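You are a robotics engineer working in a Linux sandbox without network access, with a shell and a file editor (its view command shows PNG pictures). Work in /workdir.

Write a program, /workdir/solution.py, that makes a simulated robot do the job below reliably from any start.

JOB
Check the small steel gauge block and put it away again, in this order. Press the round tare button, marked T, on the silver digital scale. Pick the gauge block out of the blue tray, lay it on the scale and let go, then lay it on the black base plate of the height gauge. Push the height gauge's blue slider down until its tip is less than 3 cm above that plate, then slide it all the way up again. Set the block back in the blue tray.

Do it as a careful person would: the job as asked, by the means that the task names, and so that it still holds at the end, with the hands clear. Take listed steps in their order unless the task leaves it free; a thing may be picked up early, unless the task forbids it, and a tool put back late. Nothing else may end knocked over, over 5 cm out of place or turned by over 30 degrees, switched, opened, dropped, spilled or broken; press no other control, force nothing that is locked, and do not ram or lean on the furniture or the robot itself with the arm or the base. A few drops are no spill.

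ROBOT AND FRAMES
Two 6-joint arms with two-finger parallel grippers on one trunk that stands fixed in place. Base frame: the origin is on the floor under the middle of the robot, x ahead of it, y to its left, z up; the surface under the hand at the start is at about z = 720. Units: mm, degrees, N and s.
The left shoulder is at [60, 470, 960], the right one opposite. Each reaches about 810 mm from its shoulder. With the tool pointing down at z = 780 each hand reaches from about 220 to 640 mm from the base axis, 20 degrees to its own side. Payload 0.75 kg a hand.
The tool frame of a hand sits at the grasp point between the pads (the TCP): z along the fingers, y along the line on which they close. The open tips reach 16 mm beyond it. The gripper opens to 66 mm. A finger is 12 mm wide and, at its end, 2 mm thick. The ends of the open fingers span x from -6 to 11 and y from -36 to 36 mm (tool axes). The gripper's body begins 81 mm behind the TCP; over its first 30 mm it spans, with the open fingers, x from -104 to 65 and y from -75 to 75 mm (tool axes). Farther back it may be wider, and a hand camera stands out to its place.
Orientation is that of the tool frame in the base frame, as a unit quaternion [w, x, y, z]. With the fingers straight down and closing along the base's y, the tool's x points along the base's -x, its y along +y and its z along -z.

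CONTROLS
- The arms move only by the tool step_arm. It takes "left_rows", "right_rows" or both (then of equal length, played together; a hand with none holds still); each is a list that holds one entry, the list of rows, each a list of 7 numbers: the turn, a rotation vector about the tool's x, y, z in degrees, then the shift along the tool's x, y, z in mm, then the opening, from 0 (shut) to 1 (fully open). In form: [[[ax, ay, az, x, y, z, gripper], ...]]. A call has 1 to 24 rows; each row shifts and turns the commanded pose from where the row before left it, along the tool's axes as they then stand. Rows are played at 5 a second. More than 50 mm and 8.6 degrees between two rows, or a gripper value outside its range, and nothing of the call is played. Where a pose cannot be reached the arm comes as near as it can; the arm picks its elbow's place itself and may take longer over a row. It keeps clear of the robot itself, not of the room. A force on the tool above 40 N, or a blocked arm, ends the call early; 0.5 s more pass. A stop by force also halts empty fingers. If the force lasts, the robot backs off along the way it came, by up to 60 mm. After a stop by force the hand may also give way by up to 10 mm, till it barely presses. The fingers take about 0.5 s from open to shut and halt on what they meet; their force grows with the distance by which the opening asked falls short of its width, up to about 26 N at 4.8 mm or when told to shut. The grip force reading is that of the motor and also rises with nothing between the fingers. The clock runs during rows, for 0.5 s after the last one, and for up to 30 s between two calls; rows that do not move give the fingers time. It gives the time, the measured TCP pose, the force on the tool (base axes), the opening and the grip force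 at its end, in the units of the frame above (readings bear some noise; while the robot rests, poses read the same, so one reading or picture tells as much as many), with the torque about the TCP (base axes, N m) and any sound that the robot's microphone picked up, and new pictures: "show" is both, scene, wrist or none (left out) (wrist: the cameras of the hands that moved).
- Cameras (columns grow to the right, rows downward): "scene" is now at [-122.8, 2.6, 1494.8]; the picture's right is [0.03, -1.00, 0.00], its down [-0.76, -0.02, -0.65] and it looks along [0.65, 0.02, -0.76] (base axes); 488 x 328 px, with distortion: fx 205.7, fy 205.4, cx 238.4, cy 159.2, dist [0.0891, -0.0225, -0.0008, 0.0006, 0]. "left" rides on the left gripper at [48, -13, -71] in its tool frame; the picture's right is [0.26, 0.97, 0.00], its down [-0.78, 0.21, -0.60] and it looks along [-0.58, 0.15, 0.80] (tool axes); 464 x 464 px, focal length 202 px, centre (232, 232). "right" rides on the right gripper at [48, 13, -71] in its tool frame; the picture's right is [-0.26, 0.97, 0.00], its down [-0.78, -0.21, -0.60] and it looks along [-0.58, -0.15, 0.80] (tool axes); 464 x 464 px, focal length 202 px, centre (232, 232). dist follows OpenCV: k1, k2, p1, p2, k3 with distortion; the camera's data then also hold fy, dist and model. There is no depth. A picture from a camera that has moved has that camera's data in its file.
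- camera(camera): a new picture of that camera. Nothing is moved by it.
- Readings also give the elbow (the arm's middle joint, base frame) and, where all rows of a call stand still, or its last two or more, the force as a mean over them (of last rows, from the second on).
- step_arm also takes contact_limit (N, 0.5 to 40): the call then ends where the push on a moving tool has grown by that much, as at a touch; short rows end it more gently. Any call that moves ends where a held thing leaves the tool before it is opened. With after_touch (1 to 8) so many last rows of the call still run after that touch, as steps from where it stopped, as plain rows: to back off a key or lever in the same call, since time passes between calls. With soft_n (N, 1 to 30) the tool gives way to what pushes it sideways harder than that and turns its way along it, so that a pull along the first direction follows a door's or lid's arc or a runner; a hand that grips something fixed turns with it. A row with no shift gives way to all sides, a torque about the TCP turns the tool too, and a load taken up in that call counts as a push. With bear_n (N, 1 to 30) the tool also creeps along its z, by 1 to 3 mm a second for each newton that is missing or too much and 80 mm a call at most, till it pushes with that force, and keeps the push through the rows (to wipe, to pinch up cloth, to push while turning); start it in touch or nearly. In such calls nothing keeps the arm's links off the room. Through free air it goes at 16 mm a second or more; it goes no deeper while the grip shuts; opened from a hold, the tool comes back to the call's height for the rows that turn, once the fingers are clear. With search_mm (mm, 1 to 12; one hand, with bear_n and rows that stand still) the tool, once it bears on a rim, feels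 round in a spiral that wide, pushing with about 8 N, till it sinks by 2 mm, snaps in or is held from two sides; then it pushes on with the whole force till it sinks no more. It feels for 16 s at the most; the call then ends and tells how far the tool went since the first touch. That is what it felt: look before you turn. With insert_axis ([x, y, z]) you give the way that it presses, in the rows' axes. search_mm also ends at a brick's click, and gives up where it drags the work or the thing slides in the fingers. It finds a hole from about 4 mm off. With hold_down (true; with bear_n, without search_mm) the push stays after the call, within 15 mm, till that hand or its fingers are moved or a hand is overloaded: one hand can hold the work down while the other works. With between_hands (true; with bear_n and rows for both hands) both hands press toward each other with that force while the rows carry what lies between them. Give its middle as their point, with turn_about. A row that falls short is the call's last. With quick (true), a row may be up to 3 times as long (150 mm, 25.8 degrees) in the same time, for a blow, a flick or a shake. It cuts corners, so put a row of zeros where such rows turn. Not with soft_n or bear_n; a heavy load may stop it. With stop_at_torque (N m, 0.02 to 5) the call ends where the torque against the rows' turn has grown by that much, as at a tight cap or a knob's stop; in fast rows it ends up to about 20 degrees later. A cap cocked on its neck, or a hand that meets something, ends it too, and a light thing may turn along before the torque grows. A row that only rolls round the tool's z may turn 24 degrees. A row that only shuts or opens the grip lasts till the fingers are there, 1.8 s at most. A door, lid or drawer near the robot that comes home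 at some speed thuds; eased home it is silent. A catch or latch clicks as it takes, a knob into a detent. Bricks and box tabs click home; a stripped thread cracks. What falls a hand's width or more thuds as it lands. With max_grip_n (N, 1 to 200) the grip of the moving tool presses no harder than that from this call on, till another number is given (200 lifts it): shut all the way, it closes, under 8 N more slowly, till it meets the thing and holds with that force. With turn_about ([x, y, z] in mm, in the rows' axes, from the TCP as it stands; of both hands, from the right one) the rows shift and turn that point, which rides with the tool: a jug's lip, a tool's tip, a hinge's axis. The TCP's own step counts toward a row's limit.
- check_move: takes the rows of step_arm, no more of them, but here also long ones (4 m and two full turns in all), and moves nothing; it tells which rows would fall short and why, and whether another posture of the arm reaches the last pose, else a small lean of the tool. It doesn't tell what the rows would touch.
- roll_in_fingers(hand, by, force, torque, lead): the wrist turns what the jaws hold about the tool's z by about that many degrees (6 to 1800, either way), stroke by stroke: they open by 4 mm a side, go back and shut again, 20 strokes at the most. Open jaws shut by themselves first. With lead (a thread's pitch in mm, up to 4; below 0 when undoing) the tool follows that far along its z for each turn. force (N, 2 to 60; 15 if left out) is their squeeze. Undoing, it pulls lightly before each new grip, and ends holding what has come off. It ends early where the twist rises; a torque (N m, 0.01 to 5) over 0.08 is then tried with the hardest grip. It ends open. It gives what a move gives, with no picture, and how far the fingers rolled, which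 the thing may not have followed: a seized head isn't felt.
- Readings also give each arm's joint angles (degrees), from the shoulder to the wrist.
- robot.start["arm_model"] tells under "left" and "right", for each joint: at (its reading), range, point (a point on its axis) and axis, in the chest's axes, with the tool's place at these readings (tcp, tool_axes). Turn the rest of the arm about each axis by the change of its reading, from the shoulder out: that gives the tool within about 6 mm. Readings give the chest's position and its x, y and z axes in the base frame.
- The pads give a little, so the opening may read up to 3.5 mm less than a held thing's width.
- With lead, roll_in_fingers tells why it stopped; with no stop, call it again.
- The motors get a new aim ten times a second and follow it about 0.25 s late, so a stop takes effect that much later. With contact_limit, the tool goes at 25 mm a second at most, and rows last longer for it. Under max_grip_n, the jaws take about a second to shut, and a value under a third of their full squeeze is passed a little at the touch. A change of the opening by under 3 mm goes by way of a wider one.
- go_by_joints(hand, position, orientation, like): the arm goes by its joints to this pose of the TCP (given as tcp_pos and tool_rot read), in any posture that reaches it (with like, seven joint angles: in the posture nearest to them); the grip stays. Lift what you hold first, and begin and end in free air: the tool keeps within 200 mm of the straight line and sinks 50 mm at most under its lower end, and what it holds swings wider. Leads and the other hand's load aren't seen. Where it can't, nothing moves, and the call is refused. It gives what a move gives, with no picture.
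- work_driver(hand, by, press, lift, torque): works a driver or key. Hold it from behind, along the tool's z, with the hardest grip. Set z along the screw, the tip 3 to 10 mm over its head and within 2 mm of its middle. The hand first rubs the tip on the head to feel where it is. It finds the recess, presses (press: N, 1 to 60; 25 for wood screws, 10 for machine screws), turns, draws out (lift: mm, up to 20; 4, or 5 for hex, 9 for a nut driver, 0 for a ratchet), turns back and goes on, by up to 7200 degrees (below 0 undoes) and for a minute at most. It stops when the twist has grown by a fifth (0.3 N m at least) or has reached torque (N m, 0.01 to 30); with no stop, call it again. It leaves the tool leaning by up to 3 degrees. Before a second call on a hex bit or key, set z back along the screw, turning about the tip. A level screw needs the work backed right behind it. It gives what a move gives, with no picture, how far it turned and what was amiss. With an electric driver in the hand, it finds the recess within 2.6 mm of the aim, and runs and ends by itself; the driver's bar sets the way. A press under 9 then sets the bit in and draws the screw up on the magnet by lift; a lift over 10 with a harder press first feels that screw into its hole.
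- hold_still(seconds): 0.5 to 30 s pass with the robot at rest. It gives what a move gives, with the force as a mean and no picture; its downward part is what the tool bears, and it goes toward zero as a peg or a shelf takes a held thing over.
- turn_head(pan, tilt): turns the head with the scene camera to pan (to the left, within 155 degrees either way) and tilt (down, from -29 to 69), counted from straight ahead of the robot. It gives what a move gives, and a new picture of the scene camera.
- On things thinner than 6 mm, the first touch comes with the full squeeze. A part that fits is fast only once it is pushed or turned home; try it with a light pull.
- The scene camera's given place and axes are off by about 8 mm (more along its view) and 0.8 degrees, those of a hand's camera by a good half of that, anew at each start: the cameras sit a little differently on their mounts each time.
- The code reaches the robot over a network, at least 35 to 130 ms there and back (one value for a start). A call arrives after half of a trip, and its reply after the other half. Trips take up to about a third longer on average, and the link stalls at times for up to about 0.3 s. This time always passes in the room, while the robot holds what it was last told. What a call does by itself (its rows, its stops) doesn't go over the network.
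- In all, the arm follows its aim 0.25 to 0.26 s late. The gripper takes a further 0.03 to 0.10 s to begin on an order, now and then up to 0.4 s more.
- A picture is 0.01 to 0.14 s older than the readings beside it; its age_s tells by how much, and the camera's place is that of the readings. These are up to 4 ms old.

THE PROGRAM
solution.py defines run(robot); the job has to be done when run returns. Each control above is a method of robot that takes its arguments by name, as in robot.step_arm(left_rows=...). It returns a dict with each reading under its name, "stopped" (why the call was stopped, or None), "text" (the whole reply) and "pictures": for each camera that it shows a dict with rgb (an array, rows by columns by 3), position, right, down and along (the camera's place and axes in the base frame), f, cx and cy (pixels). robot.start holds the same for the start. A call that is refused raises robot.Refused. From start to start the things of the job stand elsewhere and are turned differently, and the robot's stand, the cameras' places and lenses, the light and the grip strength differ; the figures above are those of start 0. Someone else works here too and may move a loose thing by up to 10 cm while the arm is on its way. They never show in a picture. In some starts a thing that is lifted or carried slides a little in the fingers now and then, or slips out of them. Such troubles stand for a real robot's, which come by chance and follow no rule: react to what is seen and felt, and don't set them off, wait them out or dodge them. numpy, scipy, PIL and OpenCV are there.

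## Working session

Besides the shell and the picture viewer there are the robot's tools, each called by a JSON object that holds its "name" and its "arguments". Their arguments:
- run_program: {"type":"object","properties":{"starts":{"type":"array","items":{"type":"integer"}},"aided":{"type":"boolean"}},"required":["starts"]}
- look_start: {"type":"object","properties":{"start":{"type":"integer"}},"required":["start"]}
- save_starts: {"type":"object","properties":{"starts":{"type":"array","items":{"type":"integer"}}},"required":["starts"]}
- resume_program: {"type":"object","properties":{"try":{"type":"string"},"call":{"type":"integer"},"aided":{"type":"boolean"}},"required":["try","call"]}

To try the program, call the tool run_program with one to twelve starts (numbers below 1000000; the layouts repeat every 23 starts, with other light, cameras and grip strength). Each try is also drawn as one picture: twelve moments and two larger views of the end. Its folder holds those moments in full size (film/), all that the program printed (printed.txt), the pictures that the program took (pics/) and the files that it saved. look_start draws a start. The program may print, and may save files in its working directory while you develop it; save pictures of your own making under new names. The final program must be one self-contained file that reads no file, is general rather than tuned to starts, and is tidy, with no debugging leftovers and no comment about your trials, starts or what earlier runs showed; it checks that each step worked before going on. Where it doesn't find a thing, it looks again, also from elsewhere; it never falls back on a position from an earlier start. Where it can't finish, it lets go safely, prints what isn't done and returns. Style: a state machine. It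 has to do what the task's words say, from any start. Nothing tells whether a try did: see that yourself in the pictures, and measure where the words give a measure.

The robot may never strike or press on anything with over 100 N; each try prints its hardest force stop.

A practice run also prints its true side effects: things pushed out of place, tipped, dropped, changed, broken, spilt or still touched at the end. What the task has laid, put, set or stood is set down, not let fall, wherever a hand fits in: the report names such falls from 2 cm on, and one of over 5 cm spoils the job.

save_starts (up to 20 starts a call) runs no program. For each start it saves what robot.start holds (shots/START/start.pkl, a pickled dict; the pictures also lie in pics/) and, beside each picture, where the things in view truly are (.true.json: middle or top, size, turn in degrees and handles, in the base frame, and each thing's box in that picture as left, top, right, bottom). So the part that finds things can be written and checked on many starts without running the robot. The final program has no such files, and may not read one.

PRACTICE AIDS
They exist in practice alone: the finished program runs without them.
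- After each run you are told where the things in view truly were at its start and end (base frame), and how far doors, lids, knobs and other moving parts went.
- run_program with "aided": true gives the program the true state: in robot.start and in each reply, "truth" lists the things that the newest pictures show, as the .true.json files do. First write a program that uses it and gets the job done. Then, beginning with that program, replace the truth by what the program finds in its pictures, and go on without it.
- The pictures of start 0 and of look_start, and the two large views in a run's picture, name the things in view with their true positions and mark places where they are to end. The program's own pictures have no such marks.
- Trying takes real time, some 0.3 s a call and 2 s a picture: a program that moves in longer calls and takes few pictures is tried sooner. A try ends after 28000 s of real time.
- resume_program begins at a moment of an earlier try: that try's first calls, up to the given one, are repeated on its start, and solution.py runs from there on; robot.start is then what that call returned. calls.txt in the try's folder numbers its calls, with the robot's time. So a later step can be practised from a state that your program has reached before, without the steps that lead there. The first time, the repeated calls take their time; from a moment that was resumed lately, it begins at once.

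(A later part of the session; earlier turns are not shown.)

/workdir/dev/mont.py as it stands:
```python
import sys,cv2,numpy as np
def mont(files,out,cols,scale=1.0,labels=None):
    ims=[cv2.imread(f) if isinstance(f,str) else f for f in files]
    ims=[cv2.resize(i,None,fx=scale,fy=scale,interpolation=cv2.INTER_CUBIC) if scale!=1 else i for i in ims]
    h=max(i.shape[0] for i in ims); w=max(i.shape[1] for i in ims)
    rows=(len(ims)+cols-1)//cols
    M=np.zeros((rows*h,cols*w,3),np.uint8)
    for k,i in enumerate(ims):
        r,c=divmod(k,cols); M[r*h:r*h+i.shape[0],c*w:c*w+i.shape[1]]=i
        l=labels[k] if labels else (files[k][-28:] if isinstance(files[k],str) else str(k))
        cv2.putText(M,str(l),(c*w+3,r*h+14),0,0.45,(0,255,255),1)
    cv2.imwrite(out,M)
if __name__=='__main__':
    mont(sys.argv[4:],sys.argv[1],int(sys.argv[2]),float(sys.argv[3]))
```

{"name": "run_program", "arguments": {"starts": [0,1,5]}}

```text
start 0: the program crashed; ended at 102 s after 75 calls; force stops 0; side effects: gauge block is still touched; picture: runs/005_start0/film.png
truly, at the start (base frame, mm): digital scale tare button middle [432.0, -85.0, 739.0], slid to -0.0 (shut 0.0, open 2.0); gauge block middle [398.0, 150.0, 728.0], turned -90.0 degrees; digital scale pan top [536.0, -30.0, 738.0], turned -90.0 degrees; height gauge plate top [566.0, 250.0, 760.0], turned -90.0 degrees; gauge slider middle [653.0, 247.0, 908.0], slid to 1.5 (shut 0.0, open 90.0); parts tray top [398.0, 150.0, 724.0], turned 0.0 degrees; parts tray middle [398.0, 150.0, 737.0], turned 0.0 degrees; height gauge middle [593.0, 250.0, 858.0], turned -90.0 degrees; digital scale middle [518.0, -30.0, 729.0], turned -90.0 degrees
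truly, at the end (base frame, mm): digital scale tare button middle [432.0, -85.0, 739.0], slid to -0.0 (shut 0.0, open 2.0); gauge block middle [400.0, 150.0, 817.0], turned -89.0 degrees; digital scale pan top [536.0, -30.0, 738.0], turned -90.0 degrees; gauge slider middle [653.0, 247.0, 908.0], slid to 1.5 (shut 0.0, open 90.0); parts tray top [399.0, 141.0, 724.0], turned 0.0 degrees; parts tray middle [399.0, 141.0, 737.0], turned 0.0 degrees; height gauge middle [593.0, 250.0, 858.0], turned -90.0 degrees; digital scale middle [518.0, -30.0, 729.0], turned -90.0 degrees; chip brush middle [723.0, 90.0, 728.0], turned -84.0 degrees; wiping cloth middle [555.0, 530.0, 730.0], turned -87.0 degrees; aluminium blank middle [698.0, -135.0, 732.0], turned -87.0 degrees
truly, parts that move: digital scale tare button slides from 0 (shut) to 2 (open) mm: -0 at the start, -0 to -0 on the way, -0 at the end; gauge slider slides from 0 (shut) to 90 (open) mm: 1.5 at the start, 1.5 to 1.5 on the way, 1.5 at the end
Traceback (most recent call last):
  File "solution.py", line 872, in run
    try: job(robot)
         ~~~^^^^^^^
  File "solution.py", line 920, in job
    h.travel(grip_pose(c,a,tilt).backed(100),B.all()); st('carried',h); survey(h,'scale','c1')
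    ~~~~~~~~^^^^^^^^^^^^^^^^^^^^^^^^^^^^^^^^^^^^^^^^^
  File "solution.py", line 740, in travel
    path = self.route(goal, things)
  File "solution.py", line 736, in route
    raise Trouble(f"there is no clear way for the {self.side} hand")
<run_path>.Trouble: there is no clear way for the left hand

start 1: the program crashed; ended at 99 s after 63 calls; force stops 0; side effects: gauge block is still touched; picture: runs/005_start1/film.png
truly, at the start (base frame, mm): digital scale tare button middle [334.0, -150.0, 739.0], slid to -0.0 (shut 0.0, open 2.0); gauge block middle [300.0, 85.0, 728.0], turned -90.0 degrees; digital scale pan top [438.0, -95.0, 738.0], turned -90.0 degrees; height gauge plate top [468.0, 185.0, 760.0], turned -90.0 degrees; gauge slider middle [555.0, 182.0, 908.0], slid to 1.5 (shut 0.0, open 90.0); parts tray top [300.0, 85.0, 724.0], turned 0.0 degrees; parts tray middle [300.0, 85.0, 737.0], turned 0.0 degrees; digital scale middle [420.0, -95.0, 729.0], turned -90.0 degrees; height gauge middle [495.0, 185.0, 858.0], turned -90.0 degrees
truly, at the end (base frame, mm): digital scale tare button middle [334.0, -150.0, 739.0], slid to -0.0 (shut 0.0, open 2.0); gauge block middle [300.0, 84.0, 818.0], turned -90.0 degrees; digital scale pan top [438.0, -95.0, 738.0], turned -90.0 degrees; gauge slider middle [555.0, 182.0, 908.0], slid to 1.5 (shut 0.0, open 90.0); parts tray top [299.0, 97.0, 724.0], turned 0.0 degrees; parts tray middle [299.0, 97.0, 737.0], turned 0.0 degrees; digital scale middle [420.0, -95.0, 729.0], turned -90.0 degrees; height gauge middle [495.0, 185.0, 858.0], turned -90.0 degrees; chip brush middle [625.0, 25.0, 728.0], turned -84.0 degrees; aluminium blank middle [600.0, -200.0, 732.0],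 turned -87.0 degrees
truly, parts that move: digital scale tare button slides from 0 (shut) to 2 (open) mm: -0 at the start, -0 to -0 on the way, -0 at the end; gauge slider slides from 0 (shut) to 90 (open) mm: 1.5 at the start, 1.5 to 1.5 on the way, 1.5 at the end
Traceback (most recent call last):
  File "solution.py", line 872, in run
    try: job(robot)
         ~~~^^^^^^^
  File "solution.py", line 920, in job
    h.travel(grip_pose(c,a,tilt).backed(100),B.all()); st('carried',h); survey(h,'scale','c1')
    ~~~~~~~~^^^^^^^^^^^^^^^^^^^^^^^^^^^^^^^^^^^^^^^^^
  File "solution.py", line 740, in travel
    path = self.route(goal, things)
  File "solution.py", line 736, in route
    raise Trouble(f"there is no clear way for the {self.side} hand")
<run_path>.Trouble: there is no clear way for the left hand

start 5: the program ran to its end; ended at 96 s after 62 calls; force stops 0; side effects: none; picture: runs/005_start5/film.png
truly, at the start (base frame, mm): digital scale tare button middle [322.0, -371.0, 739.0], slid to -0.0 (shut 0.0, open 2.0); gauge block middle [464.0, -181.0, 728.0], turned -135.0 degrees; digital scale pan top [434.0, -406.0, 738.0], turned -135.0 degrees; height gauge plate top [653.0, -229.0, 760.0], turned -135.0 degrees; gauge slider middle [713.0, -293.0, 908.0], slid to 1.5 (shut 0.0, open 90.0); parts tray top [464.0, -181.0, 724.0], turned -45.0 degrees; milled part middle [735.0, 571.0, 946.0], turned -135.0 degrees; digital scale middle [422.0, -393.0, 729.0], turned -135.0 degrees; milled part middle [819.0, 486.0, 976.0], turned -135.0 degrees
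truly, at the end (base frame, mm): digital scale tare button middle [322.0, -371.0, 739.0], slid to -0.0 (shut 0.0, open 2.0); gauge block middle [403.0, -412.0, 742.0], turned -71.0 degrees; digital scale pan top [434.0, -406.0, 738.0], turned -135.0 degrees; height gauge plate top [653.0, -229.0, 760.0], turned -135.0 degrees; gauge slider middle [713.0, -293.0, 908.0], slid to 1.5 (shut 0.0, open 90.0); parts tray top [464.0, -181.0, 724.0], turned -45.0 degrees; digital scale middle [422.0, -393.0, 729.0], turned -135.0 degrees; aluminium blank middle [475.0, -595.0, 732.0], turned -132.0 degrees; parts tray middle [464.0, -181.0, 737.0], turned -45.0 degrees; chip brush middle [651.0, -453.0, 728.0], turned -129.0 degrees; sanding block middle [668.0, -583.0, 735.0], turned -127.0 degrees; height gauge middle [673.0, -248.0, 858.0], turned -135.0 degrees; milled part middle [393.0, -761.0, 732.0], turned -139.0 degrees; milled part middle [735.0, 571.0, 946.0], turned -135.0 degrees
truly, parts that move: digital scale tare button slides from 0 (shut) to 2 (open) mm: -0 at the start, -0 to -0 on the way, -0 at the end; gauge slider slides from 0 (shut) to 90 (open) mm: 1.5 at the start, 1.5 to 1.5 on the way, 1.5 at the end
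```

```bash
cd /workdir; cat runs/005_start0/trace.txt | cut -c1-220; grep -v '^up\|^down' runs/005_start1/trace.txt | cut -c1-200 | grep -v '^[a-z_]*_\|^chest\|^head\|^t:'; grep -v '^up' runs/005_start5/trace.txt | cut -c1-200| grep -v '^[a-z_]*_\|^chest\|^head\|^t:'
```

```text
tray [388.6, 157.8, 720.0] 179.22 0.64
scale [508.7, -16.8, 720.0] 0.36 0.54
gauge [589.3, 265.5, 720.0] -0.09 0.5
plan (np.float64(0.41682416635455427), 'right', 45, 12)
a1 True 0.6 0.88 [518.9, -33.2, 720.0] 1.86 [2.9, -1.6, 5.0]
h45 21.8 [436.9, -87.2, 804.6] F [-14.8, -12.7, 2.8] None w 0.0 20.3 None {}
a2 True 0.74 0.23 [519.0, -33.6, 720.0] 181.93 [3.5, -1.6, 4.4]
h15 29.6 [517.2, -31.8, 783.3] F [-20.8, -19.5, 0.7] None w 0.0 20.3 None {}
a3 True 0.71 0.18 [521.1, -34.8, 720.0] 182.2 [3.2, -1.8, 4.2]
target [609.6, 28.5, 758.8]
down 37.9 [520.1, -31.4, 784.1] F [-11.3, -9.7, 3.9] [-10.62, -9.65, 3.34] w 0.0 20.6 None {}
down 39.0 [520.9, -30.7, 784.1] F [-1.4, -0.7, 3.7] [-1.25, -0.86, 3.56] w 0.0 20.5 None {}
down 40.2 [521.1, -30.6, 783.9] F [-3.2, -2.5, 4.2] [-2.83, -1.81, 3.92] w 0.0 20.1 None {}
down 41.3 [521.4, -30.5, 782.7] F [-7.3, -6.3, 4.2] [-6.6, -5.77, 4.64] w 0.0 20.5 None {}
down 42.5 [521.5, -30.4, 780.8] F [4.6, 4.1, 4.1] [5.84, 5.73, 4.38] w 0.0 20.6 None {}
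down 43.8 [521.8, -30.2, 779.8] F [-3.7, -3.7, 5.4] [1.83, 2.33, 4.76] w 0.0 20.8 None {}
down 44.9 [520.5, -31.6, 771.3] F [10.3, 11.1, 2.5] [1.71, 1.83, 3.17] w 0.0 20.1 None {}
down 46.1 [520.6, -31.7, 770.2] F [10.1, 10.6, 2.9] [9.5, 9.62, 2.41] w 0.0 20.2 None {}
down 47.2 [520.8, -31.6, 770.0] F [-7.1, -6.7, 3.5] [-7.05, -6.48, 4.21] w 0.0 20.0 None {}
down 48.4 [520.5, -31.7, 767.6] F [9.6, 8.8, 3.1] [9.34, 9.42, 2.93] w 0.0 20.2 None {}
down 49.5 [520.8, -31.9, 767.1] F [4.0, 3.9, 3.9] [6.14, 6.12, 3.57] w 0.0 20.9 None {}
down 50.7 [521.2, -31.7, 766.8] F [1.5, 2.6, 3.9] [2.28, 2.57, 4.74] w 0.0 20.2 None {}
t: 50.7
left_tcp_pos: [331.6, 471.1, 1116.9]
left_tool_rot: [-0.002, -0.003, 1.0, -0.006]
left_contact_force: [2.8, 0.4, -0.2]
left_mean force: [2.24, 0.1, 0.45]
left_moment: [0.01, -0.01, 0.0]
left_grip_width: 65.9
left_finger_force: 0.1
left_joint angles: [-0.7, -15.6, 0.0, 95.7, 0.7, 100.1, -0.4]
left_elbow: [35.9, 472.2, 1266.4]
right_tcp_pos: [521.2, -31.7, 762.6]
right_tool_rot: [0.09, -0.384, 0.919, 0.026]
right_contact_force: [1.5, 2.6, 3.9]
right_mean force: [2.28, 2.57, 4.74]
right_moment: [-0.29, 0.29, -0.04]
right_grip_width: 0.0
right_finger_force: 20.2
right_joint angles: [43.9, 70.4, 0.0, 28.4, -1.1, 70.5, -1.3]
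right_elbow: [277.5, -259.9, 1003.5]
right joints allow a turn about the tool's z of: [0.0, 0.0]
chest position: [-0.1, 0.1, 960.0]
chest axes: [[1.0, 0.0, 0.0], [0.0, 1.0, 0.0], [0.0, 0.0, 1.0]]
head pan, tilt: [0.0, 52.0]
up 52.7 [520.2, -32.5, 766.0] F [-8.7, -8.4, 2.3] [-8.97, -8.45, 1.14] w 0.0 20.1 None {}
up 53.8 [518.6, -34.1, 765.4] F [-14.2, -13.7, -0.6] [-12.46, -11.36, -0.07] w 0.0 20.4 None {}
up 55.0 [519.2, -33.8, 770.4] F [-18.6, -17.5, -1.5] [-16.82, -15.57, -0.73] w 0.0 20.8 None {}
up 56.1 [518.1, -34.5, 771.8] F [-12.8, -12.5, -1.9] [-14.63, -13.42, -1.7] w 0.0 20.2 None {}
up 57.3 [517.8, -35.3, 772.9] F [-2.9, -2.1, -4.3] [-5.7, -5.2, -4.27] w 0.0 20.5 None {}
up 58.5 [516.3, -36.5, 773.0] F [-2.9, -2.0, -5.9] [-3.97, -3.39, -6.23] w 0.0 20.7 None {}
up 59.6 [515.4, -37.6, 774.6] F [-0.5, -0.2, -8.5] [0.1, 0.55, -8.22] w 0.0 20.0 None {}
up 60.8 [515.4, -37.4, 779.8] F [-1.3, -0.8, -7.8] [-1.48, -1.39, -8.35] w 0.0 20.7 None {}
h15 69.9 [524.7, -30.4, 796.5] F [7.4, 7.8, -2.8] None w 0.0 19.5 None {}
limit6 71.1 [523.5, -32.0, 791.9] F [-12.5, -12.1, -1.5] None w 0.0 20.3 stopped in row 3 (right hand): the force on the tool changed by as much as was asked; the commanded pose now lies on the row's line, as far along a
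t: 71.1
left_tcp_pos: [331.3, 471.1, 1117.4]
left_tool_rot: [-0.001, -0.003, 1.0, -0.006]
left_contact_force: [0.4, 0.4, 1.1]
left_moment: [0.02, 0.26, 0.01]
left_grip_width: 65.9
left_finger_force: 0.1
left_joint angles: [-0.7, -15.7, 0.0, 95.7, 0.7, 100.1, -0.4]
left_elbow: [36.5, 471.2, 1262.5]
right_tcp_pos: [523.5, -32.0, 787.7]
right_tool_rot: [0.084, -0.383, 0.92, 0.025]
right_contact_force: [-12.5, -12.1, -1.5]
right_moment: [0.19, -0.28, 0.03]
right_grip_width: 0.0
right_finger_force: 20.3
right_joint angles: [43.7, 71.6, 0.0, 21.1, -0.9, 77.3, -1.4]
right_elbow: [279.9, -257.5, 999.1]
right hand out of reach, approached as far as the arm can: row 2 (row 2: joint 2 at its end (1 is at the shoulder); short by 5.0 mm and 0.0 degrees)
right joints allow a turn about the tool's z of: [170.0, -170.0]
chest position: [-0.1, 0.1, 960.0]
chest axes: [[1.0, 0.0, 0.0], [0.0, 1.0, 0.0], [0.0, 0.0, 1.0]]
head pan, tilt: [0.0, 52.0]
stopped in row 3 (right hand): the force on the tool changed by as much as was asked; the commanded pose now lies on the row's line, as far along as the tool got
plan (np.float64(0.6960598187077103), 'left', np.float64(359.22185707168785), 12)
b1 True 0.56 0.61 [403.4, 153.9, 720.0] 181.3 [1.8, -3.8, 0.8]
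block [403.1, 154.2, 724.0] 1.49 0.68
hov 86.6 [404.3, 153.7, 789.1] F [-10.7, 8.7, 4.7] None w 43.9 0.1 None {}
b45 [400.0, 152.1, 724.0] 2.41 0.67 [1.7, -3.8, 0.4]
hov 91.8 [403.4, 150.7, 757.3] F [5.3, -3.2, 1.6] None w 43.9 0.1 None {}
b16 [398.8, 152.1, 724.0] 2.82 0.66 [1.7, -3.7, 1.4]
target [400.9, 152.2, 741.8]
limit5 96.7 [400.2, 151.3, 743.0] F [4.3, -4.1, -0.6] None w 44.0 0.1 stopped in row 7 (left hand): the force on the tool changed by as much as was asked; the commanded pose now lies on the row's line, as far along as th
shut 98.3 [400.2, 151.4, 743.0] F [4.0, -4.5, -0.9] [4.13, -4.0, -0.23] w 18.8 25.9 None {}
lift 101.6 [400.9, 151.4, 831.8] F [2.1, -3.8, -7.8] None w 18.8 26.2 None {}
tray [313.3, 91.3, 720.0] 0.74 0.71
scale [430.4, -88.2, 720.0] -0.06 0.54
gauge [506.8, 191.7, 720.0] 0.42 0.49
plan (np.float64(0.43009021651756907), 'right', 45, 12)
a1 True 0.56 0.88 [416.8, -88.7, 720.0] 5.28 [3.4, 1.7, 5.4]
h45 21.5 [338.3, -149.4, 804.5] F [-6.6, -10.7, 4.9] None w 0.0 26.1 None {}
a2 True 0.7 0.24 [415.8, -87.0, 720.0] 185.98 [3.6, 1.6, 3.1]
h15 31.8 [502.2, -17.6, 778.2] F [25.4, 27.9, -7.0] None w 0.0 26.0 None {}
a3 True 0.68 0.16 [427.0, -104.3, 720.0] 364.38 [3.4, 1.7, 3.2]
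target [350.1, -161.3, 758.8]
right joints allow a turn about the tool's z of: [160.0, -190.0]
h15 69.5 [350.4, -159.9, 773.6] F [1.1, 0.6, 5.0] None w 0.0 26.2 None {}
limit6 71.7 [350.1, -160.8, 756.6] F [0.0, -1.8, -2.0] None w 0.0 26.5 stopped in row 8 (right hand): the force on the tool changed by as much as was asked; the commanded pose now lies on the row's li
right joints allow a turn about the tool's z of: [160.0, -180.0]
stopped in row 8 (right hand): the force on the tool changed by as much as was asked; the commanded pose now lies on the row's line, as far along as the tool got
plan (np.float64(0.7741792609228355), 'left', np.float64(0.7378464541851102), 12)
b1 True 0.65 0.45 [295.9, 78.8, 720.0] -1.48 [0.8, -0.2, 2.7]
block [296.1, 79.1, 724.0] -0.57 0.69
hov 86.8 [298.5, 79.7, 784.3] F [2.0, -5.7, 2.8] None w 44.2 0.1 None {}
b45 [295.2, 79.8, 724.0] -0.44 0.7 [0.8, -0.1, 1.6]
hov 89.1 [298.7, 79.9, 762.7] F [-0.5, 3.1, 4.2] None w 44.2 0.0 None {}
b16 [295.5, 80.1, 724.0] -0.45 0.7 [0.7, -0.0, 2.1]
target [297.6, 80.1, 741.8]
limit5 93.7 [298.2, 80.2, 743.0] F [2.5, -3.1, -0.5] None w 44.2 0.1 stopped in row 6 (left hand): the force on the tool changed by as much as was asked; the commanded pose now lies on the row's line,
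shut 95.2 [297.3, 80.7, 743.0] F [1.2, -0.5, 0.2] [1.52, -0.99, -0.07] w 18.6 32.5 None {}
lift 98.6 [298.4, 78.9, 833.1] F [2.3, -5.9, -7.6] None w 18.6 33.2 None {}
tray [473.0, -182.2, 720.0] 134.69 0.56
scale [422.4, -391.8, 720.0] 314.31 0.37
gauge [690.7, -252.1, 720.0] 314.83 0.53
plan (np.float64(0.9076484902122796), 'right', -45, 12)
a1 True 0.67 0.87 [421.9, -380.8, 720.0] 317.62 [-0.4, 2.5, 2.2]
h45 17.3 [322.3, -366.0, 804.4] F [1.4, 2.1, 7.2] None w 0.0 22.5 None {}
a2 True 0.68 0.26 [420.7, -378.9, 720.0] 497.76 [-0.4, 1.8, 0.8]
h15 22.3 [525.0, -401.1, 771.7] F [-13.5, -2.6, 3.3] None w 0.0 22.3 None {}
a3 False 0.68 0.26 [420.7, -378.9, 720.0] 497.76 [-0.4, 1.8, 0.8]
target [526.2, -400.5, 758.8]
down 26.7 [526.2, -400.9, 767.0] F [-12.4, -3.1, 5.4] [-12.77, -2.94, 5.55] w 0.0 22.9 None {}
down 27.9 [526.6, -401.0, 764.6] F [-13.5, -3.2, 5.5] [-13.67, -2.3, 5.97] w 0.0 22.8 None {}
down 29.0 [527.1, -400.9, 762.4] F [-10.2, -1.4, 5.4] [-10.92, -1.91, 5.69] w 0.0 23.8 None {}
down 30.2 [527.1, -400.8, 760.5] F [-10.7, -2.3, 5.5] [-11.57, -1.82, 6.05] w 0.0 22.1 None {}
down 31.4 [527.4, -400.8, 759.4] F [-10.6, -1.7, 5.1] [-11.35, -2.07, 6.15] w 0.0 22.7 None {}
down 32.5 [527.8, -400.8, 757.6] F [-12.1, -1.8, 7.3] [-11.66, -1.83, 7.16] w 0.0 22.0 None {}
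down 33.7 [528.2, -400.8, 757.6] F [-13.4, -2.4, 9.7] [-14.09, -2.3, 9.63] w 0.0 22.3 None {}
down 34.8 [529.5, -401.0, 757.6] F [-11.0, -1.1, 13.2] [-13.34, -1.92, 13.05] w 0.0 22.3 None {}
down 36.0 [530.7, -400.6, 757.6] F [-7.1, -0.4, 12.6] [-7.88, -0.4, 13.63] w 0.0 22.5 None {}
down 37.1 [531.5, -400.7, 757.5] F [-7.7, -0.1, 14.5] [-8.26, -0.33, 14.63] w 0.0 22.9 None {}
down 38.3 [531.9, -400.7, 757.4] F [-9.5, -1.6, 18.4] [-10.15, -1.49, 17.8] w 0.0 22.5 None {}
down 39.4 [532.3, -400.9, 757.4] F [-15.6, -2.1, 21.5] [-14.61, -2.32, 21.27] w 0.0 23.1 None {}
right joints allow a turn about the tool's z of: [100.0, -240.0]
h15 52.5 [525.8, -400.8, 772.5] F [-2.0, -0.7, 6.2] None w 0.0 23.0 None {}
limit6 54.2 [522.1, -401.9, 758.5] F [-5.6, -2.0, -2.1] None w 0.0 22.5 stopped in row 6 (right hand): the force on the tool changed by as much as was asked; the commanded pose now lies on the row's l
right joints allow a turn about the tool's z of: [100.0, -240.0]
stopped in row 6 (right hand): the force on the tool changed by as much as was asked; the commanded pose now lies on the row's line, as far along as the tool got
plan (np.float64(0.8806443435370865), 'right', np.float64(314.68787125136816), 12)
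b1 True 0.63 0.46 [461.6, -173.9, 720.0] 137.87 [-1.5, 2.3, 0.8]
block [461.6, -174.8, 724.0] 137.99 0.72
hov 66.8 [464.7, -176.3, 786.2] F [-1.5, -0.9, 4.1] None w 43.9 0.2 None {}
b45 [460.7, -173.7, 724.0] 137.54 0.75 [-1.5, 2.3, 0.6]
hov 71.1 [462.2, -175.5, 757.1] F [-3.5, -3.2, 4.7] None w 43.9 0.0 None {}
b16 [460.3, -173.1, 724.0] 137.38 0.73 [-1.3, 2.3, 0.8]
target [461.9, -174.6, 741.8]
limit5 74.2 [458.4, -178.0, 748.3] F [-2.2, -3.3, -1.4] None w 43.9 0.0 stopped in row 4 (right hand): the force on the tool changed by as much as was asked; the commanded pose now lies on the row's l
shut 75.8 [457.8, -178.2, 748.4] F [-5.7, -3.7, -0.2] [-3.89, -3.97, -0.18] w 18.8 30.0 None {}
lift 79.1 [461.0, -174.3, 832.4] F [1.4, 1.4, -8.2] None w 18.8 29.8 None {}
carried 81.9 [436.6, -358.5, 859.6] F [15.0, 5.4, -6.5] None w 18.8 29.9 None {}
c1 True 0.6 0.31 [419.2, -390.8, 720.0] 676.89 [0.5, 4.0, 0.6]
target [404.0, -408.3, 755.8]
limit5 89.1 [404.2, -409.0, 763.6] F [0.5, -1.4, 0.9] None w 18.8 29.6 stopped in row 6 (right hand): the force on the tool changed by as much as was asked; the commanded pose now lies on the row's li
open 90.6 [402.6, -407.9, 763.5] F [1.5, 1.8, -1.3] [1.43, 1.11, -1.36] w 43.8 0.0 None {}
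c2 [402.2, -410.3, 738.0] 19.27 0.67 [0.5, 4.0, -0.4]
c3 True 0.57 0.81 [420.6, -390.5, 720.0] 676.83 [0.4, 2.8, -0.3]
block [402.3, -409.4, 738.0] 21.97 0.59
```

```bash
cd /workdir; python dev/mont.py v/a.png 4 0.5 runs/005_start0/{a1,a2,b1,b45,b16,b5}.jpg runs/005_start1/{a2,b1} runs/005_start5/{a2,c1,c2,c3}.jpg 2>/dev/null || python dev/mont.py v/a.png 4 0.5 runs/005_start0/{a1,a2,b1,b45,b16,b5}.jpg runs/005_start1/{a2,b1}.jpg runs/005_start5/{a2,c1,c2,c3}.jpg
```

```text
(no output)
```

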